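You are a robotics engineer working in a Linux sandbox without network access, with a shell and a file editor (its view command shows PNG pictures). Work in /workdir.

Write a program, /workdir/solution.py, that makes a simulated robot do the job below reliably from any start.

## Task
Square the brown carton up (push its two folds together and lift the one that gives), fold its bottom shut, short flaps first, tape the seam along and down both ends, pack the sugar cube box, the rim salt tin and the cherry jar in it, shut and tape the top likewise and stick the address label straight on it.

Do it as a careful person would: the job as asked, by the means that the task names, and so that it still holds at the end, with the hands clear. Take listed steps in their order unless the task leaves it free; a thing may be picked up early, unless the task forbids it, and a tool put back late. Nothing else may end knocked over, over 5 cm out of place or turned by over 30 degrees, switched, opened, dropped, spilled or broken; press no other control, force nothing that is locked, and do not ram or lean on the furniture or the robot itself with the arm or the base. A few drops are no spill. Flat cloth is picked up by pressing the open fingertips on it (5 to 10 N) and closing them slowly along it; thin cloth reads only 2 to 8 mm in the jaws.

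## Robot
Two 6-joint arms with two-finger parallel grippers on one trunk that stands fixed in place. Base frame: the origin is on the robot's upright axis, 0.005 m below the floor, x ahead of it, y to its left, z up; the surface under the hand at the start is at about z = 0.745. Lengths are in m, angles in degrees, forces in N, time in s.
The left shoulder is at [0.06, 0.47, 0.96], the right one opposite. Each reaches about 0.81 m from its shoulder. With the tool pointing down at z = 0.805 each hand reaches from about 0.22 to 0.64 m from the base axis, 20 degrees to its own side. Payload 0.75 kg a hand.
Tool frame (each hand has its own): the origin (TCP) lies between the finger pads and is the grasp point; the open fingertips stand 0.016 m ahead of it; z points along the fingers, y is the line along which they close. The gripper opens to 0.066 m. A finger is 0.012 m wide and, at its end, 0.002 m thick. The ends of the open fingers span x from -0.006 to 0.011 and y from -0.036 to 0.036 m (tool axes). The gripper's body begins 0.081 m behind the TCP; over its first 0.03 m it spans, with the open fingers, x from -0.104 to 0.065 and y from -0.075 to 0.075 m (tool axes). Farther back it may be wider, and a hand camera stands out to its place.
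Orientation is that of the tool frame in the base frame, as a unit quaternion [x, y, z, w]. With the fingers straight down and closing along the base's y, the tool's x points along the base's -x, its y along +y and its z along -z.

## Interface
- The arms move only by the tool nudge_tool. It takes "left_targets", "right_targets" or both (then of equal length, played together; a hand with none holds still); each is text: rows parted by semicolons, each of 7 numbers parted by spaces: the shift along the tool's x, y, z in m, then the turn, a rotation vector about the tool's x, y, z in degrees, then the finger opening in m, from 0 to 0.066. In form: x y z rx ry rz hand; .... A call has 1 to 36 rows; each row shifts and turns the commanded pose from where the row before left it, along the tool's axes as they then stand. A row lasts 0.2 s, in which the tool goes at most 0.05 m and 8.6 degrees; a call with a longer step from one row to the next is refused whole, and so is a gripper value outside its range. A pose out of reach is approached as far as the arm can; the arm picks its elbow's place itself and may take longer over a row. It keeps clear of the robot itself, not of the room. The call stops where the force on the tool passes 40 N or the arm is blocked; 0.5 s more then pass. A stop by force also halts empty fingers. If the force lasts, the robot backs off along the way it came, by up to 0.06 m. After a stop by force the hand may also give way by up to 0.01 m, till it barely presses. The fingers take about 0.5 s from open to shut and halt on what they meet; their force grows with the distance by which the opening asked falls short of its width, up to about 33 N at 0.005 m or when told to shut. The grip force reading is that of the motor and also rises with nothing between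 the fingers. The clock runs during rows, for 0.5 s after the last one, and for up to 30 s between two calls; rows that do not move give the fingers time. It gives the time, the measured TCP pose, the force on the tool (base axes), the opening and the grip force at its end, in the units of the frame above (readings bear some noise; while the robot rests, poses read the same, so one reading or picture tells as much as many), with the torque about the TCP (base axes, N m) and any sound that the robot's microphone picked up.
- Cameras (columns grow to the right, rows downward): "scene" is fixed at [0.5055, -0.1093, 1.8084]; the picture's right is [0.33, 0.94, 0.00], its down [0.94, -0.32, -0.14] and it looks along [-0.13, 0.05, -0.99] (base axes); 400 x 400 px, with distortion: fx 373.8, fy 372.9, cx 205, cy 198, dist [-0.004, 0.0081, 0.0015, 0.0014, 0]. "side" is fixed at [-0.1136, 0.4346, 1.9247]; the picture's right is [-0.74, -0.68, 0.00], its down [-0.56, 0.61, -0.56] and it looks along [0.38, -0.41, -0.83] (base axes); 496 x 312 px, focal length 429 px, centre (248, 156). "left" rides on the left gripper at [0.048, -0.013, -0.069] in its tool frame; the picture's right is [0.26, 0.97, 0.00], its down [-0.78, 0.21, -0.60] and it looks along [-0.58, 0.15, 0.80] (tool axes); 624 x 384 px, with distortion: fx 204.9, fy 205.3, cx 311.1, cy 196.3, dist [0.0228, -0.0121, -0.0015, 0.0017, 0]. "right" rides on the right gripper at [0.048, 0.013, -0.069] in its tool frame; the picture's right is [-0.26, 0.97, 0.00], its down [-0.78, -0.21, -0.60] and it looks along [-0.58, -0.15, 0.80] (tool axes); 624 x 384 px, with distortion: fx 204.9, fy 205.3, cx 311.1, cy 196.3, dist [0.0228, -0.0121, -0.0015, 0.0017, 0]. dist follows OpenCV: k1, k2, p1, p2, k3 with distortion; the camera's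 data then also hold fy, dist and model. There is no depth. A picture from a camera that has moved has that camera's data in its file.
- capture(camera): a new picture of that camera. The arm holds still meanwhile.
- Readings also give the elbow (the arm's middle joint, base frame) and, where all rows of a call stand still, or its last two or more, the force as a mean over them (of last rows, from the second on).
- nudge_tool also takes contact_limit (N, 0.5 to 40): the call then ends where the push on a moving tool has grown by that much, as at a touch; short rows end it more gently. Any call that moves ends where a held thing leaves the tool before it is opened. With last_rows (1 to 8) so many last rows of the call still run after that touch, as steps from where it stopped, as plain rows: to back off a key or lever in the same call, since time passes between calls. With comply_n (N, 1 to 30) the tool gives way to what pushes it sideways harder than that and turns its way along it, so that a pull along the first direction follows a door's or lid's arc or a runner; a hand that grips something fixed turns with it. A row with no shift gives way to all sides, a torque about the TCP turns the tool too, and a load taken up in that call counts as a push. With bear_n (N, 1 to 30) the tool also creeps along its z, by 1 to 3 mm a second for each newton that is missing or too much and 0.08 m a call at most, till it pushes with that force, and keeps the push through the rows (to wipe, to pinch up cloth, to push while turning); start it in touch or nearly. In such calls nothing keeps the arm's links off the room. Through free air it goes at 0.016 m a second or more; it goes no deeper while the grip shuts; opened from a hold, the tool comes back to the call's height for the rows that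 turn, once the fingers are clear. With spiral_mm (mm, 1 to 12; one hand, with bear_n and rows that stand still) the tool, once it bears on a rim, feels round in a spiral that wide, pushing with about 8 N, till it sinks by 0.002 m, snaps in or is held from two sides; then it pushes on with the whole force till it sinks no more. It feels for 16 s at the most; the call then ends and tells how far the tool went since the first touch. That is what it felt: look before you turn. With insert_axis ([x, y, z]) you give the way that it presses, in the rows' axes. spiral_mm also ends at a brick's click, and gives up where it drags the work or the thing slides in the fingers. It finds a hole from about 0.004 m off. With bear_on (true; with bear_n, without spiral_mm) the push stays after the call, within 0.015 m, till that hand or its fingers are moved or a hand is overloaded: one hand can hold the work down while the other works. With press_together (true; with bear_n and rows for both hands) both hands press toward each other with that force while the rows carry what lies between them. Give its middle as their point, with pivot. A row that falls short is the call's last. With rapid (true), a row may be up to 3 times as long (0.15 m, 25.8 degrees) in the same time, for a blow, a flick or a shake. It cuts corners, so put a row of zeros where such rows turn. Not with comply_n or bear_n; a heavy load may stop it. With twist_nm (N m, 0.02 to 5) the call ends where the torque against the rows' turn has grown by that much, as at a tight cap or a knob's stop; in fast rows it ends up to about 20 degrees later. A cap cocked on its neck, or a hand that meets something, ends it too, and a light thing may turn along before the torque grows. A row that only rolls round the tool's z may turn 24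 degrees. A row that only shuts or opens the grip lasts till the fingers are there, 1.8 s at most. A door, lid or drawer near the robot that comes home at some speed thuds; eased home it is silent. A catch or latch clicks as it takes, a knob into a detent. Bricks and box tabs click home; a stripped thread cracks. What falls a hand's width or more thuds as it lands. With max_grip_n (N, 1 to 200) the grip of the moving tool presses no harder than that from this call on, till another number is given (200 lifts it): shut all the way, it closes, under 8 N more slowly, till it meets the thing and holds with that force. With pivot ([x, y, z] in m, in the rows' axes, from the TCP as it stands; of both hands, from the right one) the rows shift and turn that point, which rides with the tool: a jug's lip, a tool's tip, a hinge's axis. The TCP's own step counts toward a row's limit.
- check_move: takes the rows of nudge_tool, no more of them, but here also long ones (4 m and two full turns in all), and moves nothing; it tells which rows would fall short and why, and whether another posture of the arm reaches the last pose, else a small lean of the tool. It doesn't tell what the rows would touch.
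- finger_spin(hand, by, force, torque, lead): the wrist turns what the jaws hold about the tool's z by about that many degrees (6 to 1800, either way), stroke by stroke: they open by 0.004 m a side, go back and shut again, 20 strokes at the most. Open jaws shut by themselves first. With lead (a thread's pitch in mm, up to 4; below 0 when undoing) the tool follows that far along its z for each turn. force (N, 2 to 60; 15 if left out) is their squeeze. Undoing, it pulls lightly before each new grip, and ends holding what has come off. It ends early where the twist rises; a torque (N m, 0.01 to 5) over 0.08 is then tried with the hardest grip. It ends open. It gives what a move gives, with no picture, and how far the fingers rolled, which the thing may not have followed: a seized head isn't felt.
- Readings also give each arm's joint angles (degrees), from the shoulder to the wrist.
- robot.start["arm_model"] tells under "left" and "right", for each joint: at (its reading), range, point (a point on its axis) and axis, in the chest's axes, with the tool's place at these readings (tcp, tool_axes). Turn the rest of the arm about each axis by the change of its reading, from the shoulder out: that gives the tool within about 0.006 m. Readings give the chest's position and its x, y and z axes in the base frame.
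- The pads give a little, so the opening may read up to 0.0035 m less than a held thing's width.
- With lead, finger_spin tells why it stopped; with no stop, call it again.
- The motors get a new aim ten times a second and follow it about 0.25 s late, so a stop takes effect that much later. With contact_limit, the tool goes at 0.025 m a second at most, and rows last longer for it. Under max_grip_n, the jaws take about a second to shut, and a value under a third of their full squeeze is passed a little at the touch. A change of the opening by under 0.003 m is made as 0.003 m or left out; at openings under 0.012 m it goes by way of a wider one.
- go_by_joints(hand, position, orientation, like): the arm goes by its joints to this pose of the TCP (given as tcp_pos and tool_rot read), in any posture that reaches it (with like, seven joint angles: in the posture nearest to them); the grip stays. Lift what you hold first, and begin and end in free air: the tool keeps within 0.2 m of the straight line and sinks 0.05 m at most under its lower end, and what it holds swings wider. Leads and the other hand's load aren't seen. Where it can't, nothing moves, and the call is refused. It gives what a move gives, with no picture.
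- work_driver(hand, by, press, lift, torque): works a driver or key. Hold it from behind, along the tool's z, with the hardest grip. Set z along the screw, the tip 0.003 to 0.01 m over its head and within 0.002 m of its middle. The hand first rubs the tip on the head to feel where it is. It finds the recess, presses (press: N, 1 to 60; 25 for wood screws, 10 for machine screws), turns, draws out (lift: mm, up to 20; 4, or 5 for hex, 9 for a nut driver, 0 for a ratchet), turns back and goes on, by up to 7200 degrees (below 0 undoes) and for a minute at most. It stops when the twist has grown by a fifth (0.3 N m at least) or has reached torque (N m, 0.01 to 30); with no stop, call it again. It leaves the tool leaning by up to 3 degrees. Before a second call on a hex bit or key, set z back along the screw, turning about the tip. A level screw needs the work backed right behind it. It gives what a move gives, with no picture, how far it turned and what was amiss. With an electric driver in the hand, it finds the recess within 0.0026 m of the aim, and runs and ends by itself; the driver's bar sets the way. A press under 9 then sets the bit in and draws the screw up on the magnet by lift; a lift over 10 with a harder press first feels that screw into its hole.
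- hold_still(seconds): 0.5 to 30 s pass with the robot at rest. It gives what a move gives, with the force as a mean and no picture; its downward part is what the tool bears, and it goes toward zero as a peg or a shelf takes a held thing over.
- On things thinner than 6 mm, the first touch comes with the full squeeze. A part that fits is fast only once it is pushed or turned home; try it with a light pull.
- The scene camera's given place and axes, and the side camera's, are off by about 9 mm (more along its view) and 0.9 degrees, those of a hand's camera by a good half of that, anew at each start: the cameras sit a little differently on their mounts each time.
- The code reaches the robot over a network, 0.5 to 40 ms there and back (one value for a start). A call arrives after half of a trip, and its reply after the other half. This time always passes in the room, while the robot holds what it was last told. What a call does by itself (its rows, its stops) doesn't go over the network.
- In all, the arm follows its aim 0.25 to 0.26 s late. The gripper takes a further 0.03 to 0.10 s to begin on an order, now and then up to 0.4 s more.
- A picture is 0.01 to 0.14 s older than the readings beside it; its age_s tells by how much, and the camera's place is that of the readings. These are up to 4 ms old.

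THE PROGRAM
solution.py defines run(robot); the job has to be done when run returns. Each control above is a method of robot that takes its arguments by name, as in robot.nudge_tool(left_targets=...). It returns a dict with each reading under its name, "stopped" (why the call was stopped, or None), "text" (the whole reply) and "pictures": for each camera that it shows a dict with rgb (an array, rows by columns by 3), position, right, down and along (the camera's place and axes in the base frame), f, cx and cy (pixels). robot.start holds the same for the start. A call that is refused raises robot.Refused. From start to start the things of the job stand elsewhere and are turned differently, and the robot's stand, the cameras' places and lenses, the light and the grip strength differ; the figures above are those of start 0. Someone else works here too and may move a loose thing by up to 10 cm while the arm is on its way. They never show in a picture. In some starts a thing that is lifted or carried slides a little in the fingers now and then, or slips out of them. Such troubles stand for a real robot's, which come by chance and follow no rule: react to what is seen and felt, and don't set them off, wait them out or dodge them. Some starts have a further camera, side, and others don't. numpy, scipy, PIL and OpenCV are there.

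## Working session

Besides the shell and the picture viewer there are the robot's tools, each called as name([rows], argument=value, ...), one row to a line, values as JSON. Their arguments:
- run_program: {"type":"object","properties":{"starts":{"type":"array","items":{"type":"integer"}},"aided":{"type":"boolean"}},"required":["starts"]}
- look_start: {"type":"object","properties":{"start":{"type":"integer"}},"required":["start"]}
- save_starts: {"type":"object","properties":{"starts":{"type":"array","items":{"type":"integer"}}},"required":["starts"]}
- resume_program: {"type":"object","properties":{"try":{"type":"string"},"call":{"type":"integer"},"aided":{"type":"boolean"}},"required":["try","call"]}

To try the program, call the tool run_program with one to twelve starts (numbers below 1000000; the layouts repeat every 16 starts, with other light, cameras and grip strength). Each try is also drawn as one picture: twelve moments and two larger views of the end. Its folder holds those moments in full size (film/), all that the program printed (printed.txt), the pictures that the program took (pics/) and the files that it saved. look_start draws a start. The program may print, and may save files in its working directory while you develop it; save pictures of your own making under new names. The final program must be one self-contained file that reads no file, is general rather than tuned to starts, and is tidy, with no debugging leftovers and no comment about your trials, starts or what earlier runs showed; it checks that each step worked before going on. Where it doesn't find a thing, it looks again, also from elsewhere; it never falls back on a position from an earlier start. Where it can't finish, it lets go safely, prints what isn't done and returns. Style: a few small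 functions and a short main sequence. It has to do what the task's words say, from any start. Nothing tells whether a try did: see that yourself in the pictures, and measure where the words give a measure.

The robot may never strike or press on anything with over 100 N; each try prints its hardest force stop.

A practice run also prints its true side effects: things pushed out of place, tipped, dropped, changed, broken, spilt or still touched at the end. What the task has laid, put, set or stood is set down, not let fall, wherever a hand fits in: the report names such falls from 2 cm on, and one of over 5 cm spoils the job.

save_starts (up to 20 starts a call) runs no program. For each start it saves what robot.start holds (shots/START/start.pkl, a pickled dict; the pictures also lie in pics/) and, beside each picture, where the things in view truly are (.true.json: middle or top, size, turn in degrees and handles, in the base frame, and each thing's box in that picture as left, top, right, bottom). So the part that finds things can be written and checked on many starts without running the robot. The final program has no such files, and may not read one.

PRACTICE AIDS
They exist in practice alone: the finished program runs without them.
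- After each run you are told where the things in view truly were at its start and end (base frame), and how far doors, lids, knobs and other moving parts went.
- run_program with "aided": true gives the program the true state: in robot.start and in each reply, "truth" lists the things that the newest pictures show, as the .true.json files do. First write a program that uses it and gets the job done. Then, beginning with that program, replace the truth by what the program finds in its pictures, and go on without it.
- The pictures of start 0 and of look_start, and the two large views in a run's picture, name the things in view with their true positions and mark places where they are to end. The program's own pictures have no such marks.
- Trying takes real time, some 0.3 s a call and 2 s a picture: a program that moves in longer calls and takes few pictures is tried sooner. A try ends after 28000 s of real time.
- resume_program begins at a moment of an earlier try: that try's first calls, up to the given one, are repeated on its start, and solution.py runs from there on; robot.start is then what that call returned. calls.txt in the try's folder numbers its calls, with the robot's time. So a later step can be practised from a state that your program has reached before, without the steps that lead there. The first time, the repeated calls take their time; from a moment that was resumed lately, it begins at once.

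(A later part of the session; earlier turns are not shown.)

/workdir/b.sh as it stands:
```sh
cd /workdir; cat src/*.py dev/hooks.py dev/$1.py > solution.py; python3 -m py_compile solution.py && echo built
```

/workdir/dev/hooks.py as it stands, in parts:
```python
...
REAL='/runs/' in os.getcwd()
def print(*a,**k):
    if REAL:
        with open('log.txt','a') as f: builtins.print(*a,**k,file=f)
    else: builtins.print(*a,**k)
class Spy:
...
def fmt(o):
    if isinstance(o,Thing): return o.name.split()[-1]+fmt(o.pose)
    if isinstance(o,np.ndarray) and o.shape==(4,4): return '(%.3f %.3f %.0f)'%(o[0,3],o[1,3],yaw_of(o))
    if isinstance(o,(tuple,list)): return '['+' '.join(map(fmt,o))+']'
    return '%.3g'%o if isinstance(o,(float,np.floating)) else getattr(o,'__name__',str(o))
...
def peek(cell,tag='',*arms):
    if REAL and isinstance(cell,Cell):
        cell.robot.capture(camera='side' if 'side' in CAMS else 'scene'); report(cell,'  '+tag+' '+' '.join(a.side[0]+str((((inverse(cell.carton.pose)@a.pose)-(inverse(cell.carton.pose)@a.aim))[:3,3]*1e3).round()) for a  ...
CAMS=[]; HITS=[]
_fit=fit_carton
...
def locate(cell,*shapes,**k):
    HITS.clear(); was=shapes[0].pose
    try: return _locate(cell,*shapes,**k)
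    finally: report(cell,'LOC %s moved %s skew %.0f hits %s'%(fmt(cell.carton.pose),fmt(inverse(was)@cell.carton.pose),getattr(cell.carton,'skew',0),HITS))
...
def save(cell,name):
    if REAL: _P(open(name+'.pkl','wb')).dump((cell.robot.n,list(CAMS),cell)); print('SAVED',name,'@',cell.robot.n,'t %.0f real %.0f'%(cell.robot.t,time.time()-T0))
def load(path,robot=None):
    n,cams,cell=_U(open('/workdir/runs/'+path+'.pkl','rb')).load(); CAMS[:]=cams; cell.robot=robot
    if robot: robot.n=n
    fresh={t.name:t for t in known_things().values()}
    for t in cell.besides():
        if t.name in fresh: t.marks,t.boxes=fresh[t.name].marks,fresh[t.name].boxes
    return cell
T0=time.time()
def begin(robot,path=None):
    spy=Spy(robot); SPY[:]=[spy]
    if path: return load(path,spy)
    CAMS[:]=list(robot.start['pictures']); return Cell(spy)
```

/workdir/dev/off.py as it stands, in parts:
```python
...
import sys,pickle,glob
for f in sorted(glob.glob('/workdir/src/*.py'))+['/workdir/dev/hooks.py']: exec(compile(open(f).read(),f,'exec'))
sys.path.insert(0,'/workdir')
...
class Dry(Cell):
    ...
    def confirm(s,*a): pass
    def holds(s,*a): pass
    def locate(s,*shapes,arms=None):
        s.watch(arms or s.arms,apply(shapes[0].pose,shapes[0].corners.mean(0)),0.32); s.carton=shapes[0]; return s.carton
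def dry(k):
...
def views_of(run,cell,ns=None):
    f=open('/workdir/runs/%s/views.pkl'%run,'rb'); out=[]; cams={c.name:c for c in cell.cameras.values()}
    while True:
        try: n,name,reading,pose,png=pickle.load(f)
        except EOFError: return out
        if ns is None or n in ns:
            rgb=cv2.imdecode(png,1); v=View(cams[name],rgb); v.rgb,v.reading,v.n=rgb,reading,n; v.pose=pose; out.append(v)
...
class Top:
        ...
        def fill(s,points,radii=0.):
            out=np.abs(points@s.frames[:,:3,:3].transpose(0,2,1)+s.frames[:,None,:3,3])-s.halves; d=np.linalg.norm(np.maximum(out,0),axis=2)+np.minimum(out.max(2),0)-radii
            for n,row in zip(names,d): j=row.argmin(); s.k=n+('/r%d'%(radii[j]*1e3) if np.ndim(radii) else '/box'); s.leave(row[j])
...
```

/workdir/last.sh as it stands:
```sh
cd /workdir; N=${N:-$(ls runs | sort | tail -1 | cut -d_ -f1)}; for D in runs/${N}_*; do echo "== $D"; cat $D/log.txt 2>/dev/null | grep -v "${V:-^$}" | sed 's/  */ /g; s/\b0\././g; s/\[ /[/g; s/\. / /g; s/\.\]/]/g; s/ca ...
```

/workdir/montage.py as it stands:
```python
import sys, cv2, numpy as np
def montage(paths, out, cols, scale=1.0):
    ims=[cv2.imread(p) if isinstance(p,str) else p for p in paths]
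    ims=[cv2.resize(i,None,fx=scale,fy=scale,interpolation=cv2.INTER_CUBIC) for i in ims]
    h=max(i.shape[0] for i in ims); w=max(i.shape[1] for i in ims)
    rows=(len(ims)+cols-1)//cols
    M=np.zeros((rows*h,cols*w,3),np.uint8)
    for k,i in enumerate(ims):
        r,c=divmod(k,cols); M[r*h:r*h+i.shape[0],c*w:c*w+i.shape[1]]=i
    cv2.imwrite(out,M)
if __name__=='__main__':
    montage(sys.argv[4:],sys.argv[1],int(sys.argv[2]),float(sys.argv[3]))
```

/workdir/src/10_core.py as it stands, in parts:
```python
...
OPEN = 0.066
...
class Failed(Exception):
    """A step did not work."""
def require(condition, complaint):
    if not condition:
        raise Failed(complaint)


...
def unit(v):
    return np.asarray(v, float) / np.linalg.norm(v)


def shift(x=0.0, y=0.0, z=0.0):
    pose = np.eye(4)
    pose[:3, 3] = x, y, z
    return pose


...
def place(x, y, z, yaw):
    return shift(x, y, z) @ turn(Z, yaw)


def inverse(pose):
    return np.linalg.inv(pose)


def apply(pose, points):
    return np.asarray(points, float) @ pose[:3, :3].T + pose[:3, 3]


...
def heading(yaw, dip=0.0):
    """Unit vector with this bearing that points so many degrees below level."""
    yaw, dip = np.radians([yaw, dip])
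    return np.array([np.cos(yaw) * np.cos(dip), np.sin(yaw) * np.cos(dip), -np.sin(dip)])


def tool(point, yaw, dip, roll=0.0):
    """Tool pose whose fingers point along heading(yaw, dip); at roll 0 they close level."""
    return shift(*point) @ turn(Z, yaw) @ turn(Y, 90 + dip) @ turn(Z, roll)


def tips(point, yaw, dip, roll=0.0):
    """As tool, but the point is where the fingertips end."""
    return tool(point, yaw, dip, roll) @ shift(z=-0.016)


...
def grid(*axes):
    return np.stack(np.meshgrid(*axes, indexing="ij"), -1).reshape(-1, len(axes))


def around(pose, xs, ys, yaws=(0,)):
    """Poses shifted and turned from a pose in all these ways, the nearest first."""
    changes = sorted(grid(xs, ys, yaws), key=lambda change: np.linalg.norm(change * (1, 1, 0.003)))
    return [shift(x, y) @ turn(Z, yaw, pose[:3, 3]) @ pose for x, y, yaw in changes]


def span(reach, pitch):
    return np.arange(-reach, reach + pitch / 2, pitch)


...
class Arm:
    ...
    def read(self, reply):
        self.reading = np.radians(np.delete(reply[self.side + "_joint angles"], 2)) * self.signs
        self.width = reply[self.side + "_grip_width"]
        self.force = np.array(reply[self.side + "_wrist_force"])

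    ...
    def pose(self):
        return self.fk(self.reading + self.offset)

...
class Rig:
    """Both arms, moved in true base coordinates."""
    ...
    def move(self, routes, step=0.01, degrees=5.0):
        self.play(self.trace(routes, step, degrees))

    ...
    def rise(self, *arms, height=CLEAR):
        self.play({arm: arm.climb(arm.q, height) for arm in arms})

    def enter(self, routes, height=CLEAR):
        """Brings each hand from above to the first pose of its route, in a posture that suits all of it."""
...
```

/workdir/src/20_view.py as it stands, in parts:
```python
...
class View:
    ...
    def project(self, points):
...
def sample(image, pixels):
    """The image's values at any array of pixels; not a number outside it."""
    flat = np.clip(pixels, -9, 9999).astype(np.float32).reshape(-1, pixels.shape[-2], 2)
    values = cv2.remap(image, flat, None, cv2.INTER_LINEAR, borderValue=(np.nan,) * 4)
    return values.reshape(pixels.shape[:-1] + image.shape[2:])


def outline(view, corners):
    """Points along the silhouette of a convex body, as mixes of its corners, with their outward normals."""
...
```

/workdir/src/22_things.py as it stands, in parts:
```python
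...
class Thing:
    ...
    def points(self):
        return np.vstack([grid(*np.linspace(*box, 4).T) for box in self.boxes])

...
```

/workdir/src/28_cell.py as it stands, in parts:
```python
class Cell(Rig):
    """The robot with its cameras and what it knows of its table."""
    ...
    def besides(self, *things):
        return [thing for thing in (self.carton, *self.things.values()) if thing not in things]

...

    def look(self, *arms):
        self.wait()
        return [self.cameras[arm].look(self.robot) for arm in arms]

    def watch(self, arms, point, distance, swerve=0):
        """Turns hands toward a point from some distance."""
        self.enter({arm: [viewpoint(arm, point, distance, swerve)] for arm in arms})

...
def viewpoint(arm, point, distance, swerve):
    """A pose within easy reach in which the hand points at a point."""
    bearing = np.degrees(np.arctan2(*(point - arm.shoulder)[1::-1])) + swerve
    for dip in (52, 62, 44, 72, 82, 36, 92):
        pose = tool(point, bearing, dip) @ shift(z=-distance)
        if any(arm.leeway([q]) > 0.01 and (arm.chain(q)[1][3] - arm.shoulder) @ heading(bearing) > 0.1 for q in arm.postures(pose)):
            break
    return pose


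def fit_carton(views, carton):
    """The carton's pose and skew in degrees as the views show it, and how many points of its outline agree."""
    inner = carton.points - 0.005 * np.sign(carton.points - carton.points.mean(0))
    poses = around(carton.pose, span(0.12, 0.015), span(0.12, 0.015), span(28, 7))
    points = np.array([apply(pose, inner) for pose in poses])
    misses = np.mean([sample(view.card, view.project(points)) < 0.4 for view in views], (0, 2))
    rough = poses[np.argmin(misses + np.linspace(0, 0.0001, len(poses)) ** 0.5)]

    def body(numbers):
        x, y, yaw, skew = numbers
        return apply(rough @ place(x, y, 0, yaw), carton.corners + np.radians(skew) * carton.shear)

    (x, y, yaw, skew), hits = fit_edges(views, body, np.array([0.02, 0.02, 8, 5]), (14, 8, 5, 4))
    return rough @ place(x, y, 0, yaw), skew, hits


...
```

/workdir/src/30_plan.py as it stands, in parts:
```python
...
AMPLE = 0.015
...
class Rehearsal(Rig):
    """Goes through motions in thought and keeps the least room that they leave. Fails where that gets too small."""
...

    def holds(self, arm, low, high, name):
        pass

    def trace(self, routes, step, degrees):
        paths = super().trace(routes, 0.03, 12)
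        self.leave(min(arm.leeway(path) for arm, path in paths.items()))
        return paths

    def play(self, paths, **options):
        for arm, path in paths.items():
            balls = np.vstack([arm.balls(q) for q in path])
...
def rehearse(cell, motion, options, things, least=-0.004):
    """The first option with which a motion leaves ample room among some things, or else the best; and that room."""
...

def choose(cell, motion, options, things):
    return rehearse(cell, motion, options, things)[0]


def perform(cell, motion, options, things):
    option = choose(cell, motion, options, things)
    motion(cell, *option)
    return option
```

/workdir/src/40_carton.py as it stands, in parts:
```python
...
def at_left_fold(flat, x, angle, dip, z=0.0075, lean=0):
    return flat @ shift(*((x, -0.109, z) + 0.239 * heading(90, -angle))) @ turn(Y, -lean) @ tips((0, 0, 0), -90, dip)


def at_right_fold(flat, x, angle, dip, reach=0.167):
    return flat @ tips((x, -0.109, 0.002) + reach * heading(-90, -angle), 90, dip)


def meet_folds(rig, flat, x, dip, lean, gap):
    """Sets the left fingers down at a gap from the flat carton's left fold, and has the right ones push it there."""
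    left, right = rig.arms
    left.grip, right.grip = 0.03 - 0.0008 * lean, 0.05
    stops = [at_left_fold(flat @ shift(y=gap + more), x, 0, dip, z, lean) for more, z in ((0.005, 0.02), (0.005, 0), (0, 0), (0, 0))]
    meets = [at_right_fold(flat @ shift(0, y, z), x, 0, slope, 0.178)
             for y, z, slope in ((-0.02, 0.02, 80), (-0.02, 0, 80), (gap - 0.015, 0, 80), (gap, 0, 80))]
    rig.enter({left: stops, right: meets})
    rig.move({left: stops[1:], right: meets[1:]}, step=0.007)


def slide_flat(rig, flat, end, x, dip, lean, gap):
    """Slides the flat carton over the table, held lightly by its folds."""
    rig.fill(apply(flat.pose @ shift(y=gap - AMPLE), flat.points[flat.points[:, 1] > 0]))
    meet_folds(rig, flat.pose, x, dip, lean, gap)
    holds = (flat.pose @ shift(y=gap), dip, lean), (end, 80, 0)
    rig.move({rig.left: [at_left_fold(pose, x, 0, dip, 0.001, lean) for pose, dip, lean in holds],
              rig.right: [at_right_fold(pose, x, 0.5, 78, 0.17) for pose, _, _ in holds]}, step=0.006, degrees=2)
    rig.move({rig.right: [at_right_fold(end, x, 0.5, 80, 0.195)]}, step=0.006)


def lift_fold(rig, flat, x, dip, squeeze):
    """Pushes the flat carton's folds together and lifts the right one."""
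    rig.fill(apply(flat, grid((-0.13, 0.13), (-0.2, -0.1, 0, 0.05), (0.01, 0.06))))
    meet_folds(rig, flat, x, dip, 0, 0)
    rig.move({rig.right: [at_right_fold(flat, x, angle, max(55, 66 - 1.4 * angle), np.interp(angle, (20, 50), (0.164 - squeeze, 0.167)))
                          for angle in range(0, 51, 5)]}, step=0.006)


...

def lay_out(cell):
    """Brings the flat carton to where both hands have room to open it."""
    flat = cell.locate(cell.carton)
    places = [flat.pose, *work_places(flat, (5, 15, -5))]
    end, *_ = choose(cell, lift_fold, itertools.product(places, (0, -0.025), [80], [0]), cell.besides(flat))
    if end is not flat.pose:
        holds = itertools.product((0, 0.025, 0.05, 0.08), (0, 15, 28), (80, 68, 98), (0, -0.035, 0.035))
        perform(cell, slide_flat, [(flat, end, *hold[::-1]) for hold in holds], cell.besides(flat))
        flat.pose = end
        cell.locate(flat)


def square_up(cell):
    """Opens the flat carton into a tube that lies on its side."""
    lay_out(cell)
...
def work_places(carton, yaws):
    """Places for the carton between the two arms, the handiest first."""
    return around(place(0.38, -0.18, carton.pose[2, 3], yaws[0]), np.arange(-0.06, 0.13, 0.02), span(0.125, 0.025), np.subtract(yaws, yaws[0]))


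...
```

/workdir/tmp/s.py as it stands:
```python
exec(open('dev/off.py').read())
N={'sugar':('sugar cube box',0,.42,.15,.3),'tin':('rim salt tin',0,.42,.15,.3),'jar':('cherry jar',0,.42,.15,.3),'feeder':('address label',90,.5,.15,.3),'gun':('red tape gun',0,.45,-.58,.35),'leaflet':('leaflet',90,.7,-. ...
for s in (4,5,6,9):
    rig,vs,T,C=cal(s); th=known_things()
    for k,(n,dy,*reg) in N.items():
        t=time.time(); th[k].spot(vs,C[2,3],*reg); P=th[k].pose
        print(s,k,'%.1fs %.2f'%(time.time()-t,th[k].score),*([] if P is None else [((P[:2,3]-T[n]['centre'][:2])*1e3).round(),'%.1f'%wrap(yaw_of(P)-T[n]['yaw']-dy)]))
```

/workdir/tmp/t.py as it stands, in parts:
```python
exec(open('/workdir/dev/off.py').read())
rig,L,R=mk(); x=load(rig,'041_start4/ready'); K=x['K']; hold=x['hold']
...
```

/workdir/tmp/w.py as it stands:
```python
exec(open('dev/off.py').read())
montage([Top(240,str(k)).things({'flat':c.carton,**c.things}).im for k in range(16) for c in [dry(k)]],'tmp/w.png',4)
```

run_program(starts=[4,9], aided=true)

```text
start 4: the program ran to its end; ended at 127 s after 76 calls; force stops 0; side effects: none; picture: runs/058_start4/film.png
truly, at the start (base frame, m): brown carton middle [0.401, -0.137, 0.744], turned -88.0 degrees; sugar cube box middle [0.337, 0.19, 0.759], turned 132.0 degrees; brown carton inside top [0.352, -0.139, 0.831], turned -88.0 degrees; rim salt tin middle [0.296, 0.061, 0.759], turned 123.0 degrees; cherry jar middle [0.429, 0.044, 0.772], turned 159.0 degrees; address label middle [0.541, 0.134, 0.817], turned -113.0 degrees; brown carton left bottom flap middle [0.305, -0.105, 0.751], turned to 0.0 degrees (shut 90.0, open 0.0); brown carton front bottom flap middle [0.302, -0.14, 0.744], turned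 to 0.0 degrees (shut 90.0, open 0.0); brown carton left wall middle [0.4, -0.102, 0.751], turned to 2.0 degrees (shut 90.0, open 0.0); brown carton back bottom flap middle [0.307, -0.31, 0.754], turned to 0.0 degrees (shut 90.0, open 0.0); brown carton back wall middle [0.406, -0.307, 0.754], turned to 178.0 degrees (shut 90.0, open 0.0); brown carton left top flap middle [0.495, -0.099, 0.751], turned to 0.0 degrees (shut 90.0, open 0.0); label feeder middle [0.565, 0.123, 0.78], turned -113.0 degrees; brown carton front top flap middle [0.5, -0.134, 0.744], turned to 0.0 degrees (shut 90.0, open 0.0); brown carton back top flap middle [0.505, -0.304, 0.754], turned to 0.0 degrees (shut 90.0, open 0.0)
truly, at the end (base frame, m): brown carton middle [0.387, -0.161, 0.744], turned -82.0 degrees; sugar cube box middle [0.337, 0.19, 0.759], turned 132.0 degrees; brown carton inside top [0.338, -0.168, 0.831], turned -82.0 degrees; rim salt tin middle [0.296, 0.061, 0.759], turned 123.0 degrees; cherry jar middle [0.429, 0.044, 0.772], turned 159.0 degrees; address label middle [0.541, 0.134, 0.817], turned -113.0 degrees; brown carton left bottom flap middle [0.288, -0.139, 0.751], turned to 0.0 degrees (shut 90.0, open 0.0); brown carton back bottom flap middle [0.311, -0.343, 0.754], turned to 0.0 degrees (shut 90.0, open 0.0); brown carton front bottom flap middle [0.289, -0.174, 0.744], turned to 0.0 degrees (shut 90.0, open 0.0); brown carton back wall middle [0.409, -0.329, 0.754], turned to 178.0 degrees (shut 90.0, open 0.0); brown carton left wall middle [0.382, -0.126, 0.751], turned to 2.0 degrees (shut 90.0, open 0.0); brown carton back top flap middle [0.507, -0.316, 0.754], turned to 0.0 degrees (shut 90.0, open 0.0); brown carton left top flap middle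 [0.476, -0.114, 0.751], turned to 0.0 degrees (shut 90.0, open 0.0); brown carton front top flap middle [0.485, -0.148, 0.744], turned to 0.0 degrees (shut 90.0, open 0.0); red tape gun middle [0.472, -0.561, 0.771], turned 12.0 degrees
truly, parts that move: brown carton left bottom flap turns from 90 (shut) to 0 (open) degrees: 0 at the start, 0 to 0 on the way, 0 at the end; brown carton front bottom flap turns from 90 (shut) to 0 (open) degrees: 0 at the start, 0 to 0 on the way, 0 at the end; brown carton left wall turns from 90 (shut) to 0 (open) degrees: 2 at the start, 2 to 2 on the way, 2 at the end; brown carton back bottom flap turns from 90 (shut) to 0 (open) degrees: 0 at the start, 0 to 0 on the way, 0 at the end; brown carton back wall turns from 90 (shut) to 0 (open) degrees: 178 at the start, 178 to 178 on the way, 178 at the end; brown carton left top flap turns from 90 (shut) to 0 (open) degrees: 0 at the start, 0 to 0 on the way, 0 at the end; brown carton front top flap turns from 90 (shut) to 0 (open) degrees: 0 at the start, 0 to 0 on the way, 0 at the end; brown carton back top flap turns from 90 (shut) to 0 (open) degrees: 0 at the start, 0 to 0 on the way, 0 at the end

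start 9: the program ran to its end; ended at 117 s after 65 calls; force stops 1, the hardest at 40 N; side effects: none; picture: runs/058_start9/film.png
truly, at the start (base frame, m): brown carton middle [0.25, -0.17, 0.741], turned -92.0 degrees; sugar cube box middle [0.351, 0.035, 0.756], turned -36.0 degrees; brown carton inside top [0.201, -0.169, 0.828], turned -92.0 degrees; rim salt tin middle [0.323, 0.247, 0.756], turned 69.0 degrees; cherry jar middle [0.349, 0.159, 0.769], turned 45.0 degrees; address label middle [0.489, 0.055, 0.814], turned -91.0 degrees; label feeder middle [0.515, 0.055, 0.777], turned -91.0 degrees; brown carton left top flap middle [0.346, -0.138, 0.748], turned to 0.0 degrees (shut 90.0, open 0.0); brown carton left wall middle [0.251, -0.135, 0.748], turned to 2.0 degrees (shut 90.0, open 0.0); brown carton front top flap middle [0.349, -0.173, 0.741], turned to 0.0 degrees (shut 90.0, open 0.0); brown carton left bottom flap middle [0.156, -0.133, 0.748], turned to 0.0 degrees (shut 90.0, open 0.0); brown carton back top flap middle [0.344, -0.343, 0.751], turned to 0.0 degrees (shut 90.0, open 0.0); brown carton back wall middle [0.245, -0.34, 0.751], turned to 178.0 degrees (shut 90.0, open 0.0); brown carton front bottom flap middle [0.151, -0.168, 0.741], turned to 0.0 degrees (shut 90.0, open 0.0); brown carton back bottom flap middle [0.147, -0.337, 0.751], turned to 0.0 degrees (shut 90.0, open 0.0)
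truly, at the end (base frame, m): brown carton middle [0.253, -0.162, 0.741], turned -92.0 degrees; sugar cube box middle [0.351, 0.035, 0.756], turned -36.0 degrees; brown carton inside top [0.204, -0.16, 0.828], turned -92.0 degrees; rim salt tin middle [0.323, 0.247, 0.756], turned 69.0 degrees; cherry jar middle [0.349, 0.159, 0.769], turned 45.0 degrees; address label middle [0.489, 0.055, 0.814], turned -91.0 degrees; brown carton left wall middle [0.255, -0.127, 0.748], turned to 2.0 degrees (shut 90.0, open 0.0); brown carton right wall middle [0.246, -0.367, 0.744], turned to 2.0 degrees (shut 90.0, open 0.0); brown carton left top flap middle [0.35, -0.13, 0.748], turned to 0.0 degrees (shut 90.0, open 0.0); brown carton right top flap middle [0.341, -0.37, 0.744], turned to -0.0 degrees (shut 90.0, open 0.0); brown carton back wall middle [0.247, -0.332, 0.751], turned to 178.0 degrees (shut 90.0, open 0.0); brown carton front top flap middle [0.352, -0.165, 0.741], turned to 0.0 degrees (shut 90.0, open 0.0); brown carton back top flap middle [0.346, -0.335, 0.751], turned to 0.0 degrees (shut 90.0, open 0.0); brown carton left bottom flap middle [0.16, -0.123, 0.748], turned to 0.0 degrees (shut 90.0, open 0.0); brown carton right bottom flap middle [0.151, -0.363, 0.744], turned to -0.0 degrees (shut 90.0, open 0.0); brown carton front bottom flap middle [0.155, -0.158, 0.741], turned to 0.0 degrees (shut 90.0, open 0.0)
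truly, parts that move: brown carton left top flap turns from 90 (shut) to 0 (open) degrees: 0 at the start, 0 to 0 on the way, 0 at the end; brown carton left wall turns from 90 (shut) to 0 (open) degrees: 2 at the start, 2 to 2 on the way, 2 at the end; brown carton front top flap turns from 90 (shut) to 0 (open) degrees: 0 at the start, 0 to 0 on the way, 0 at the end; brown carton left bottom flap turns from 90 (shut) to 0 (open) degrees: 0 at the start, 0 to 0 on the way, 0 at the end; brown carton back top flap turns from 90 (shut) to 0 (open) degrees: 0 at the start, 0 to 0 on the way, 0 at the end; brown carton back wall turns from 90 (shut) to 0 (open) degrees: 178 at the start, 178 to 178 on the way, 178 at the end; brown carton front bottom flap turns from 90 (shut) to 0 (open) degrees: 0 at the start, 0 to 0 on the way, 0 at the end; brown carton back bottom flap turns from 90 (shut) to 0 (open) degrees: 0 at the start, 0 to 0 on the way, 0 at the end
```

```bash
cd /workdir && sh last.sh
```

```text
== runs/058_start4
 spot carton .82 (.407 -.126 2) [6 11] 0; spot box .85 (.340 .186 132) [3 -4] -0; spot tin .43 (.297 .056 0) [1 -5] ; spot jar .77 (.428 .040 0) [-1 -4] ; spot feeder .85 (.543 .126 -23) [2 -8] 0; spot gun .92 (.466 -.564 11) [-6 -3] -1; spot leaflet .78 (.767 -.312 -2) [5 -17] 1;
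#37 flat err [2 3 -1] yaw .8 th 2 fl 0 0 0 0 | 0 ? 0 0
SAVED surveyed @ 37 t 44 real 66
 plan free_the_gun 0s room 15 [(.466 -.564 11) 0]
#53 LOC (.399 -.141 1) moved (-.000 -.001 0) skew 0 hits [6, 475] err [2 4 -1] yaw .7 th 2 fl 0 ? 0 0 | 0 ? 0 0
 plan lift_fold 0s room 15 [(.360 -.180 5) -.025 80 0]
 plan slide_flat 0s room 15 [(.399 -.141 1) (.360 -.180 5) -.035 98 15 0]
#76 LOC (.257 -.180 7) moved (-.103 .009 2) skew 0 hits [37, 92] err [131 2 -1] yaw 1.0 th 2 fl 0 ? 0 0 | 0 ? 0 0
FAILED there is no room to lift fold ['run', 'square_up', 'choose', 'choose', 'rehearse', 'require']
== runs/058_start9
 spot carton .74 (.265 -.161 -0) [15 9] 2; spot box .88 (.352 .037 -36) [1 2] 0; spot tin .42 (.333 .248 0) [10 1] ; spot jar .80 (.350 .161 0) [1 2] ; spot feeder .79 (.491 .057 -1) [2 2] -0; spot gun .71 (.321 -.629 -11) [3 3] -1; spot leaflet .83 (.698 -.260 -5) [9 -7] 1;
#37 flat err [-1 1 1] yaw -.7 th 2 fl 0 0 0 0 | 0 0 0 0
SAVED surveyed @ 37 t 46 real 65
 plan free_the_gun 1s room 12 [(.421 -.629 -11) 0]
 spot gun .80 (.323 -.631 -11) [5 1] -1
 spot gun .80 (.423 -.631 -11) [5 -] 0
#57 LOC (.250 -.170 -1) moved (-.001 .001 0) skew 0 hits [159] err [-  1] yaw -.7 th 2 fl 0 ? 0 0 | 0 0 0 0
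 plan lift_fold 0s room 15 [(.360 -.180 5) -.025 80 0]
 plan slide_flat 0s room 15 [(.250 -.170 -1) (.360 -.180 5) .035 98 0 0]
 #63 nudge_tool stopped in row 3 (left hand): the force on the tool passed its limit at 40 N (the readings are from after the stop); the commanded pose is now the measured one 
FAILED a move was cut short ['run', 'square_up', 'lay_out', 'perform', 'slide_flat', 'move', 'play']
```

View /workdir/tmp/w.png

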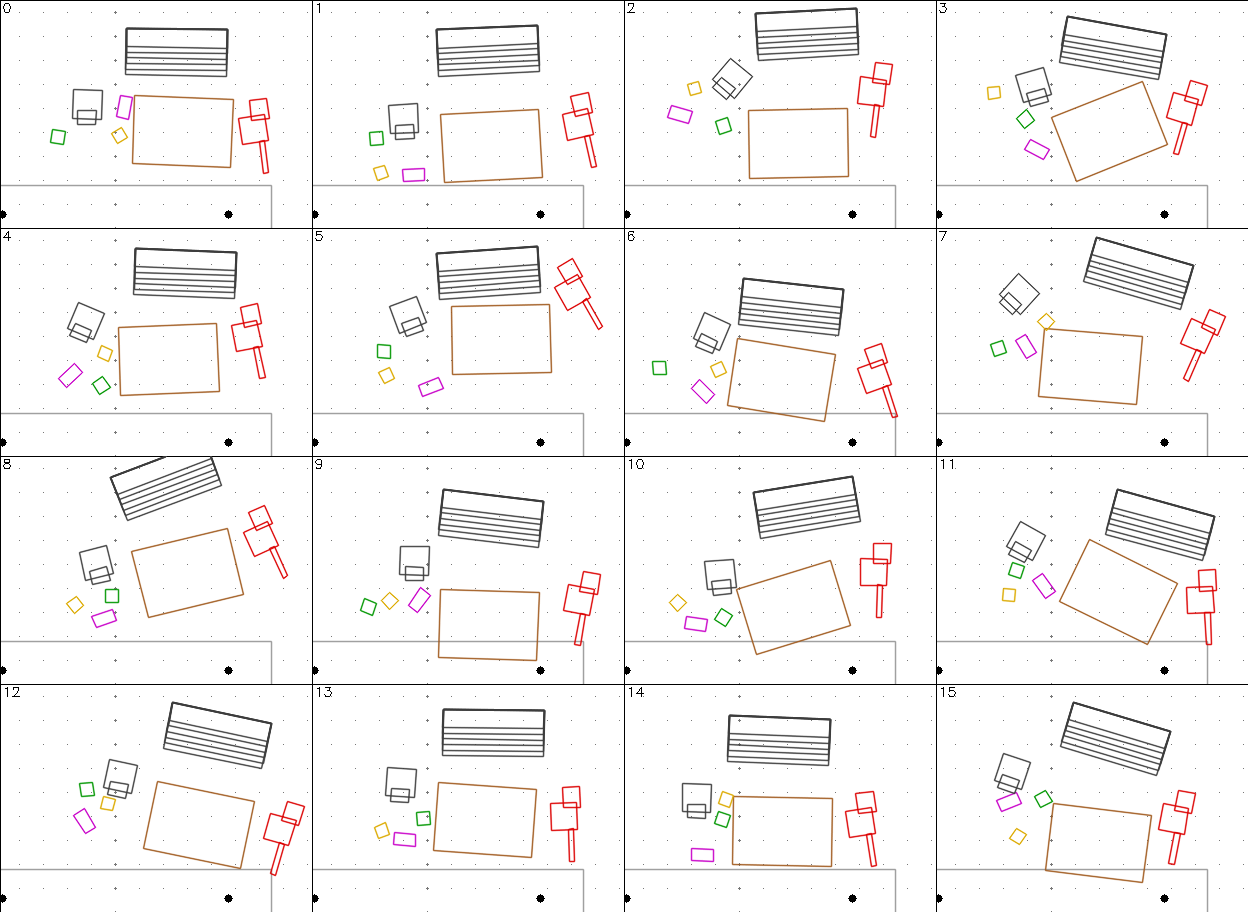

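```bash
cd /workdir && cat > dev/vw.py <<'E'
# usage: vw.py run pkl n0 n1 [scale]: views with card map and believed carton
exec(open('dev/off.py').read())
run,pk,n0,n1=sys.argv[1:5]; c=load(run+'/'+pk); ims=[]
for v in views_of(run,c,range(int(n0),int(n1)+1)):
    im=v.rgb[...,::-1].copy(); cv2.putText(im,str(v.n),(5,25),0,.9,(0,0,255),2); ims.append(im)
    if os.environ.get('C'): k=v.card; m=np.repeat((np.nan_to_num(k).clip(0,1)*255).astype(np.uint8)[...,None],3,2); m[np.isnan(k)]=(200,0,0); ims.append(m)
montage(ims,'tmp/v.png',int(os.environ.get('COLS',6 if os.environ.get('C') else 3)),float(sys.argv[5]) if len(sys.argv)>5 else .35)
E
C=1 python3 dev/vw.py 058_start4 surveyed 38 80; ls runs/058_start9/film; cat runs/058_start9/calls.txt | tail -12 | cut -c1-200
```

```text
00_0s.png
01_11s.png
02_22s.png
03_33s.png
04_44s.png
05_46s.png
06_72s.png
07_78s.png
08_89s.png
09_98s.png
10_108s.png
11_117s.png
54 98.1 s hold_still
55 98.1 s capture
56 98.2 s capture
57 98.2 s capture
58 101.0 s nudge_tool
59 103.4 s nudge_tool
60 108.3 s nudge_tool
61 112.3 s nudge_tool
62 114.4 s nudge_tool
63 115.6 s nudge_tool
64 116.3 s go_by_joints
65 117.1 s go_by_joints
```

View /workdir/tmp/v.png

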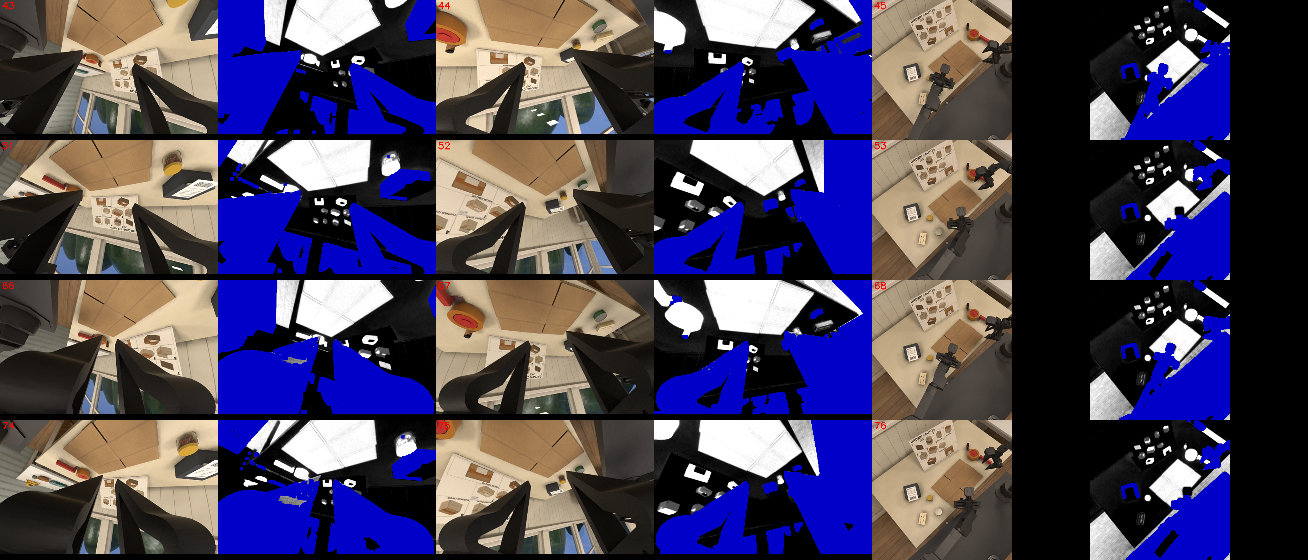

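View /workdir/runs/058_start9/film.png

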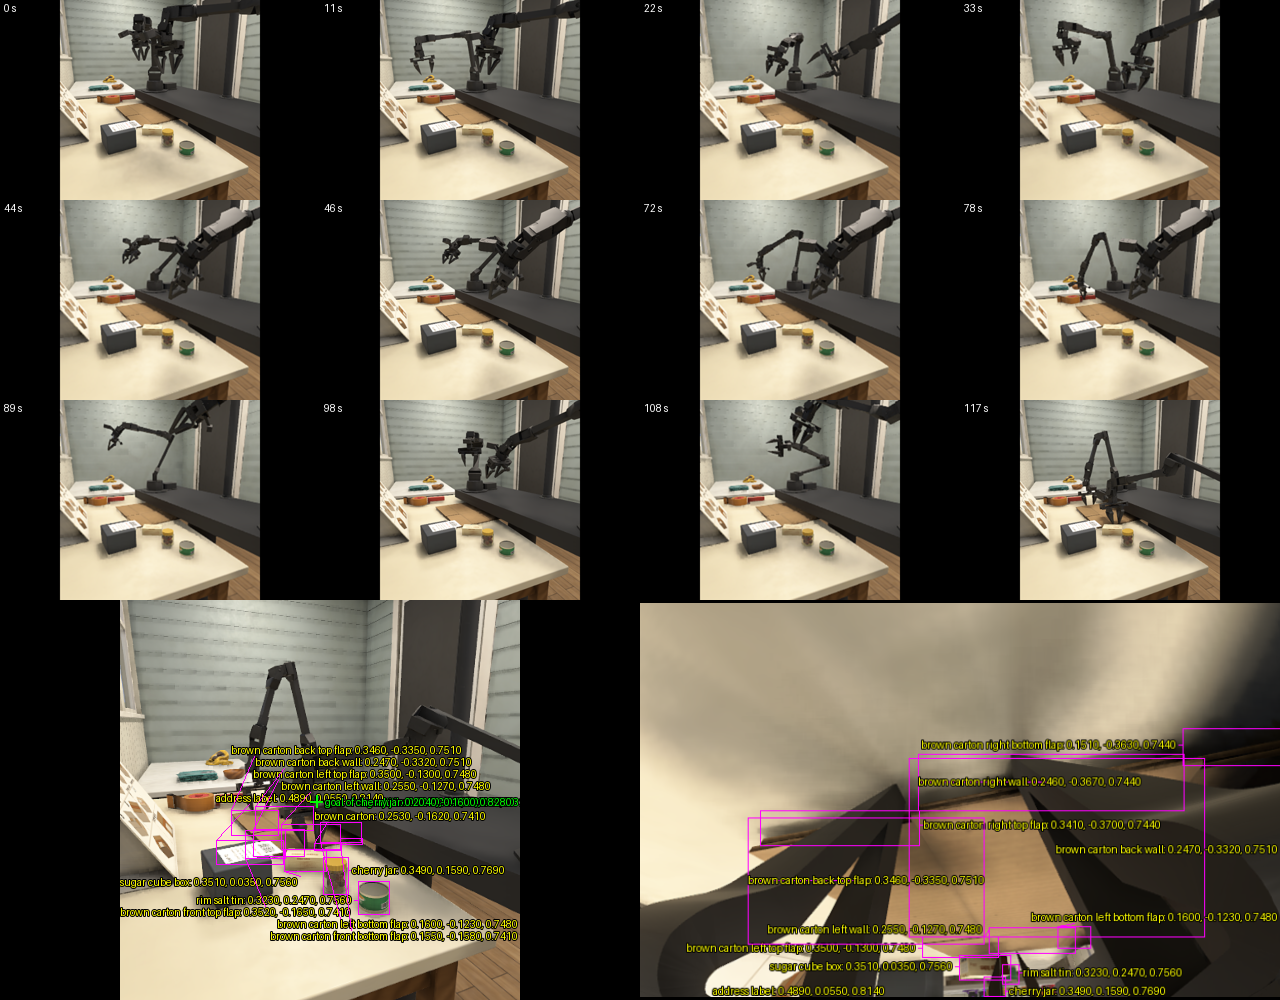

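```bash
cd /workdir && python3 - <<'E'
import re
p='src/28_cell.py'; s=open(p).read()
old=s[s.index("    inner = carton.points - 0.005"):s.index("    def body(numbers):\n        x, y, yaw, skew")]
new='''    poses = around(carton.pose, span(0.12, 0.015), span(0.12, 0.015), span(28, 7))
    corners, scores = np.array([apply(pose, carton.corners) for pose in poses]), np.zeros(len(poses))
    for view in views:
        mixes, _, normals = outline(view, corners[0])
        pixels = view.project(mixes @ corners)
        for gap in (0.008, 0.02):
            step = normals * gap * view.camera.focal / np.linalg.norm(mixes @ corners[0] - view.pose[:3, 3], axis=1)[:, None]
            inner, outer = (sample(view.card, pixels + side * step) for side in (-1, 1))
            scores += np.nansum(inner - outer, 1) + np.nansum(np.minimum(inner - 0.7, 0), 1)
    rough = poses[np.argmax(scores)]

'''
s=s.replace(old,new)
s=s.replace("pose = tool(point, bearing, dip) @ shift(z=-distance)\n","pose = tool(point, bearing, dip) @ shift(0.12 * distance, 0, -distance)\n")
s=s.replace("for dip in (52, 62, 44, 72, 82, 36, 92):","for dip in (62, 52, 72, 44, 82, 36, 92):")
s=s.replace('''        """Turns hands toward a point from some distance."""
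''','''        """Turns empty hands toward a point from some distance."""
        self.rise(*arms)
        for arm in arms:
            arm.grip = OPEN
''')
open(p,'w').write(s)
p='dev/hooks.py'; s=open(p).read()
s=s.replace("CAMS=[]; HITS=[]","""_play=Rig.play
def play(s,paths,**o):
    def tr():
        if REAL:
            with open('trace.txt','a') as f: builtins.print(s.robot.n,[x.name for x in traceback.extract_stack() if x.name not in('play','tr','move','<module>')][-1][:12],*['%s%s e%s f%s w%.1f'%(a.side[0],(a.pose[:3,3]*1e3).round().astype(int),((a.pose-a.aim)[:3,3]*1e3).round(1),a.force.round().astype(int),a.width*1e3) for a in paths],file=f)
    try: _play(s,paths,**o)
    finally: tr()
Rig.play=play
CAMS=[]; HITS=[]""")
open(p,'w').write(s)
E
cat > tr.sh <<'E'
cd /workdir; awk -v a=$2 -v b=$3 '$1>=a && $1<=b' runs/$1/trace.txt | grep -v "${V:-^$}" | sed 's/  */ /g; s/\[ /[/g; s/\. / /g; s/\.\]/]/g; s/ \]/]/g'
E
cat > tmp/l.py <<'E'
exec(open('dev/off.py').read())
c=load('058_start4/surveyed')
for ns,p in (((43,44,45),c.carton.pose),((66,67,68),place(.36,-.18,c.carton.pose[2,3],5)),((74,75,76),place(.3,-.1,c.carton.pose[2,3],-15))):
    t=time.time(); print(fmt(_fit(views_of('058_start4',c,ns),c.carton.at(p))),time.time()-t)
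E
python3 tmp/l.py
cat > dev/r2.py <<'E'
def run(robot):
    k=4 if robot.start['truth'][0]['centre'][0]>.3 else 9
    k=[4,9][[t for t in robot.start['truth'] if t['name']=='brown carton'][0]['centre'][0]<.3]
    cell=begin(robot,'058_start%d/surveyed'%k); L,R=cell.arms; F=cell.carton.pose; z0=F[2,3]
    L.grip=.03; R.grip=.05
    def zs(tag): print(tag,*['%s z %.1f e%s f%s'%(a.side[0],(apply(a.pose,(0,0,.016))[2]-z0)*1e3,((a.pose-a.aim)[:3,3]*1e3).round(1),a.force.round()) for a in cell.arms])
    def at(x,z,d=90): return {L:[F@tips((x,.128,z),-90,d)],R:[F@tips((x,-.31,z),90,85)]}
    x=[-.035,.035][k==9]
    cell.enter(at(x,.02)); zs('in')
    for z in (.008,.002,-.002,-.006,.004,.01): cell.move(at(x,z),step=.004); zs('z%.0f'%(z*1e3))
    for dx in (.02,.04,.02,0): cell.move(at(x+dx,.01),step=.006); zs('x')
    for z in (.002,-.006,.01): cell.move(at(x,z,98),step=.004); zs('z%.0f'%(z*1e3))
E
sh b.sh r2
```

```text
[(0.399 -0.143 1) 0 246] 0.28270411491394043
[(0.385 -0.166 7) 0 257] 0.25403904914855957
[(0.385 -0.164 7) 0 253] 0.24120044708251953
built
```

resume_program(try="058_start9", call=37, aided=true)

```text
start 9: the program crashed; ended at 64 s after 10 calls; force stops 1, the hardest at 42 N; side effects: none; picture: runs/059_start9/film.png
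truly, at the start (base frame, m): brown carton middle [0.25, -0.17, 0.741], turned -92.0 degrees; sugar cube box middle [0.351, 0.035, 0.756], turned -36.0 degrees; brown carton inside top [0.201, -0.169, 0.828], turned -92.0 degrees; rim salt tin middle [0.323, 0.247, 0.756], turned 69.0 degrees; cherry jar middle [0.349, 0.159, 0.769], turned 45.0 degrees; address label middle [0.489, 0.055, 0.814], turned -91.0 degrees; label feeder middle [0.515, 0.055, 0.777], turned -91.0 degrees; brown carton left top flap middle [0.346, -0.138, 0.748], turned to 0.0 degrees (shut 90.0, open 0.0); brown carton left wall middle [0.251, -0.135, 0.748], turned to 2.0 degrees (shut 90.0, open 0.0); brown carton front top flap middle [0.349, -0.173, 0.741], turned to 0.0 degrees (shut 90.0, open 0.0); brown carton left bottom flap middle [0.156, -0.133, 0.748], turned to 0.0 degrees (shut 90.0, open 0.0); brown carton back top flap middle [0.344, -0.343, 0.751], turned to 0.0 degrees (shut 90.0, open 0.0); brown carton back wall middle [0.245, -0.34, 0.751], turned to 178.0 degrees (shut 90.0, open 0.0); brown carton front bottom flap middle [0.151, -0.168, 0.741], turned to 0.0 degrees (shut 90.0, open 0.0); brown carton back bottom flap middle [0.147, -0.337, 0.751], turned to 0.0 degrees (shut 90.0, open 0.0)
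truly, at the end (base frame, m): brown carton middle [0.25, -0.17, 0.741], turned -92.0 degrees; sugar cube box middle [0.351, 0.035, 0.756], turned -36.0 degrees; brown carton inside top [0.201, -0.169, 0.828], turned -92.0 degrees; rim salt tin middle [0.323, 0.247, 0.756], turned 69.0 degrees; cherry jar middle [0.349, 0.159, 0.769], turned 45.0 degrees; address label middle [0.489, 0.055, 0.814], turned -91.0 degrees; brown carton left wall middle [0.251, -0.135, 0.748], turned to 2.0 degrees (shut 90.0, open 0.0); brown carton left top flap middle [0.346, -0.138, 0.748], turned to 0.0 degrees (shut 90.0, open 0.0); brown carton right wall middle [0.244, -0.376, 0.744], turned to 2.0 degrees (shut 90.0, open 0.0); brown carton right top flap middle [0.339, -0.378, 0.744], turned to -0.0 degrees (shut 90.0, open 0.0); brown carton front top flap middle [0.349, -0.173, 0.741], turned to 0.0 degrees (shut 90.0, open 0.0); brown carton back wall middle [0.245, -0.34, 0.751], turned to 178.0 degrees (shut 90.0, open 0.0); brown carton back top flap middle [0.344, -0.343, 0.751], turned to 0.0 degrees (shut 90.0, open 0.0); brown carton left bottom flap middle [0.156, -0.133, 0.748], turned to 0.0 degrees (shut 90.0, open 0.0); red tape gun middle [0.318, -0.632, 0.768], turned -10.0 degrees; brown carton right bottom flap middle [0.15, -0.373, 0.744], turned to -0.0 degrees (shut 90.0, open 0.0)
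truly, parts that move: brown carton left top flap turns from 90 (shut) to 0 (open) degrees: 0 at the start, 0 to 0 on the way, 0 at the end; brown carton left wall turns from 90 (shut) to 0 (open) degrees: 2 at the start, 2 to 2 on the way, 2 at the end; brown carton front top flap turns from 90 (shut) to 0 (open) degrees: 0 at the start, 0 to 0 on the way, 0 at the end; brown carton left bottom flap turns from 90 (shut) to 0 (open) degrees: 0 at the start, 0 to 0 on the way, 0 at the end; brown carton back top flap turns from 90 (shut) to 0 (open) degrees: 0 at the start, 0 to 0 on the way, 0 at the end; brown carton back wall turns from 90 (shut) to 0 (open) degrees: 178 at the start, 178 to 178 on the way, 178 at the end; brown carton front bottom flap turns from 90 (shut) to 0 (open) degrees: 0 at the start, 0 to 0 on the way, 0 at the end; brown carton back bottom flap turns from 90 (shut) to 0 (open) degrees: 0 at the start, 0 to 0 on the way, 0 at the end
Traceback (most recent call last):
  File "solution.py", line 1495, in run
    for z in (.008,.002,-.002,-.006,.004,.01): cell.move(at(x,z),step=.004); zs('z%.0f'%(z*1e3))
                                               ~~~~~~~~~^^^^^^^^^^^^^^^^^^^
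  File "solution.py", line 350, in move
    self.play(self.trace(routes, step, degrees))
    ~~~~~~~~~^^^^^^^^^^^^^^^^^^^^^^^^^^^^^^^^^^^
  File "solution.py", line 1441, in play
    try: _play(s,paths,**o)
         ~~~~~^^^^^^^^^^^^^
  File "solution.py", line 318, in play
    raise Failed("a move was cut short")
<run_path>.Failed: a move was cut short
```

```bash
cd /workdir && sh last.sh
```

```text
== runs/059_start9
in l z 22.6 e[-1.4 .9 2.6] f[-10 20 4] r z 18.7 e[.1 -2.1 -1.3] f[-7 1 7]
z8 l z 8.3 e[-.6 -.8 .3] f[-7 15 5] r z 6.5 e[-.4 -1.5 -1.5] f[-2 - 8]
z2 l z 2.4 e[-.8 -.5 .4] f[-8 16 4] r z .7 e[-.7 -.8 -1.3] f[-3 -1 9]
z-2 l z 1.5 e[-.8 -.4 3.5] f[-11 21 7] r z .4 e[1.1 -.7 2.4] f[-7 -2 33]
 #45 nudge_tool stopped in row 3 (right hand): the force on the tool passed its limit at 42 N (the readings are from after the stop); the commanded pose is now the measured one 
```

```bash
cd /workdir && cat > dev/ed.py <<'E'
import glob
def _f(key):
    h=[p for p in sorted(glob.glob('/workdir/src/*.py'))+['/workdir/dev/hooks.py','/workdir/dev/off.py'] if key in open(p).read()]
    assert h,('missing',key); return h[0]
def rep(a,b):
    p=_f(a); s=open(p).read(); assert s.count(a)==1,('count',s.count(a),a); open(p,'w').write(s.replace(a,b))
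def put(head,new):
    """replace the def/class starting with `head` (with its indentation)"""
    p=_f('\n'+head); s=open(p).read(); i=s.index('\n'+head)+1; ind=len(head)-len(head.lstrip()); L=s[i:].split('\n'); n=1
    while n<len(L) and (not L[n].strip() or len(L[n])-len(L[n].lstrip())>ind): n+=1
    while not L[n-1].strip(): n-=1
    rest='\n'.join(L[n:]); open(p,'w').write(s[:i]+(new.strip('\n')+'\n'+rest if new.strip() else rest.lstrip('\n')))
E
cat > e.sh <<'E'
cd /workdir; (echo "exec(open('/workdir/dev/ed.py').read())"; cat) | python3 -
E
sh e.sh <<'E'
rep('''    def look(self, *arms):
''','''    def feel(self, steps, count, give):
        """Moves hands on by small steps until something holds them back by `give`. Gives how far each then has gone."""
        least = np.inf
        for i in range(1, count + 1):
            self.move({arm: [shift(*step) @ arm.aim] for arm, step in steps.items()})
            lag = sum((arm.aim - arm.pose)[:3, 3] @ unit(step) for arm, step in steps.items())
            least = min(least, lag)
            if lag > least + give:
                return [shift(*i * step) for step in steps.values()]
        raise Failed("the fingers met nothing")

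    def touch_table(self, arm):
        """Corrects an arm's height by touching the table."""
        self.feel({arm: -0.0012 * Z}, 14, 0.0008)
        corners = apply(arm.pose, grid((-0.006, 0.006), (-arm.grip / 2, arm.grip / 2), [0.016]))
        error = corners[:, 2].min() - self.carton.pose[2, 3]
        require(error < 0.006, "the fingers do not get down to the table")
        arm.shoulder = arm.shoulder - error * Z

    def look(self, *arms):
''')
rep('''    def holds(self, arm, low, high, name):
        pass
''','''    def holds(self, arm, low, high, name):
        pass

    def feel(self, steps, count, give):
        self.move({arm: [shift(*count / 2 * step) @ arm.aim] for arm, step in steps.items()})
        return [shift(*count / 2 * step) for step in steps.values()]

    def touch_table(self, arm):
        pass
''')
rep("    def holds(s,*a): pass\n","    def holds(s,*a): pass\n    feel=Rehearsal.feel; touch_table=Rehearsal.touch_table\n")
rep('''def choose(cell, motion, options, things):
''','''def possible(cell, motion, options, things, least):
    try:
        return rehearse(cell, motion, options, things, least)[0]
    except Failed:
        return None


def choose(cell, motion, options, things):
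''')
put("def at_right_fold(",'''
def at_right_fold(flat, x, angle, dip, reach=0.167):
    return flat @ tips((x, -0.109, 0.002) + reach * heading(-90, -angle), 90, dip)
''')
put("def meet_folds(",'''
def meet_folds(rig, flat, x, dip, lean, gap):
    """Sets the left fingers down at a gap from the flat carton's left fold, and has the right ones push it there."""
    left, right = rig.arms
    left.grip, right.grip = 0.03 - 0.0008 * lean, 0.05
    low = 0.003 + left.grip / 2 * np.sin(np.radians(lean))
    stops = [at_left_fold(flat @ shift(y=gap + y), x, 0, dip, low + z, lean) for y, z in ((0.004, 0.02), (0.004, 0.005), (0.004, 0), (0, 0))]
    meets = [at_right_fold(flat @ shift(0, y, z), x, 0, 80, 0.19) for y, z in ((-0.008, 0.02), (-0.008, 0.006), (-0.008, 0.002), (gap, 0.002))]
    rig.enter({left: stops, right: meets})
    rig.move({left: stops[1:2], right: meets[1:2]}, step=0.007)
    for arm in rig.arms:
        rig.touch_table(arm)
    rig.move({left: stops[2:], right: meets[2:]}, step=0.007)
    rig.feel({left: -0.001 * flat[:3, 1], right: 0.001 * flat[:3, 1]}, 14, 0.003)
''')
put("def slide_flat(",'''
def slide_flat(rig, flat, end, x, dip, lean, gap):
    """Slides the flat carton over the table, held lightly by its folds."""
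    left, right = rig.arms
    rig.fill(apply(flat.pose @ shift(y=gap - AMPLE), flat.points[flat.points[:, 1] > 0]))
    meet_folds(rig, flat.pose, x, dip, lean, gap)
    y = apply(inverse(flat.pose) @ left.aim, (0, 0, 0.016))[1]
    rig.move({left: [end @ tips((x, 0.124, 0.0035), -90, 80)], right: [end @ shift(y=0.124 - y) @ inverse(flat.pose) @ right.aim]},
             step=0.005, degrees=2)
    rig.move({right: [at_right_fold(end, x, 1, 80, 0.2)]}, step=0.006)
''')
put("def lay_out(",'''
def lay_out(cell):
    """Brings the flat carton to where both hands have room to open it."""
    flat = cell.carton
    for _ in range(4):
        cell.locate(flat)
        if possible(cell, lift_fold, itertools.product([flat.pose], (0, -0.025, 0.025), (80, 70), [0]), cell.besides(flat), 0.007):
            return
        end, *_ = choose(cell, lift_fold, itertools.product(work_places(flat, (5, 15, -5)), [0], [80], [0]), cell.besides(flat))
        holds = itertools.product((0, 0.025, 0.05, 0.08), (0, 15, 28), (80, 68, 98), (0, -0.035, 0.035))
        perform(cell, slide_flat, [(flat, end, *hold[::-1]) for hold in holds], cell.besides(flat))
        flat.pose = end
    raise Failed("the flat carton does not slide")
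''')
rep("for angle in range(0, 51, 5)]}, step=0.006)","for angle in (1, *range(5, 51, 5))]}, step=0.006)")
rep("CAMS=[]; HITS=[]","""_touch=Cell.touch_table
def touch_table(s,a): z=a.shoulder[2]; _touch(s,a); print('  touch %s %.1f'%(a.side[0],(z-a.shoulder[2])*1e3),end='')
Cell.touch_table=touch_table
CAMS=[]; HITS=[]""")
rep("def begin(robot,path=None):\n    spy=Spy(robot); SPY[:]=[spy]\n","""def steps(robot,path,*todo):
    cell=begin(robot,path)
    try:
        for f in todo: f(cell); save(cell,'%s%d'%(f.__name__.strip('<>'),cell.robot.n))
    except Failed as e: print('FAILED',e,[f.name for f in traceback.extract_tb(e.__traceback__)][1:]); peek(cell)
def begin(robot,path=None):
    spy=Spy(robot); SPY[:]=[spy]
""")
E
cat > g.sh <<'E'
# g.sh path 'step,step'
cd /workdir; printf '%s\ndef run(robot): steps(robot,"%s",%s)\n' "$3" "$1" "$2" > dev/rg.py; sh b.sh rg
E
sh g.sh 058_start9/surveyed 'free_gun,lay_out,square_up,stand_on_end'
```

```text
built
```

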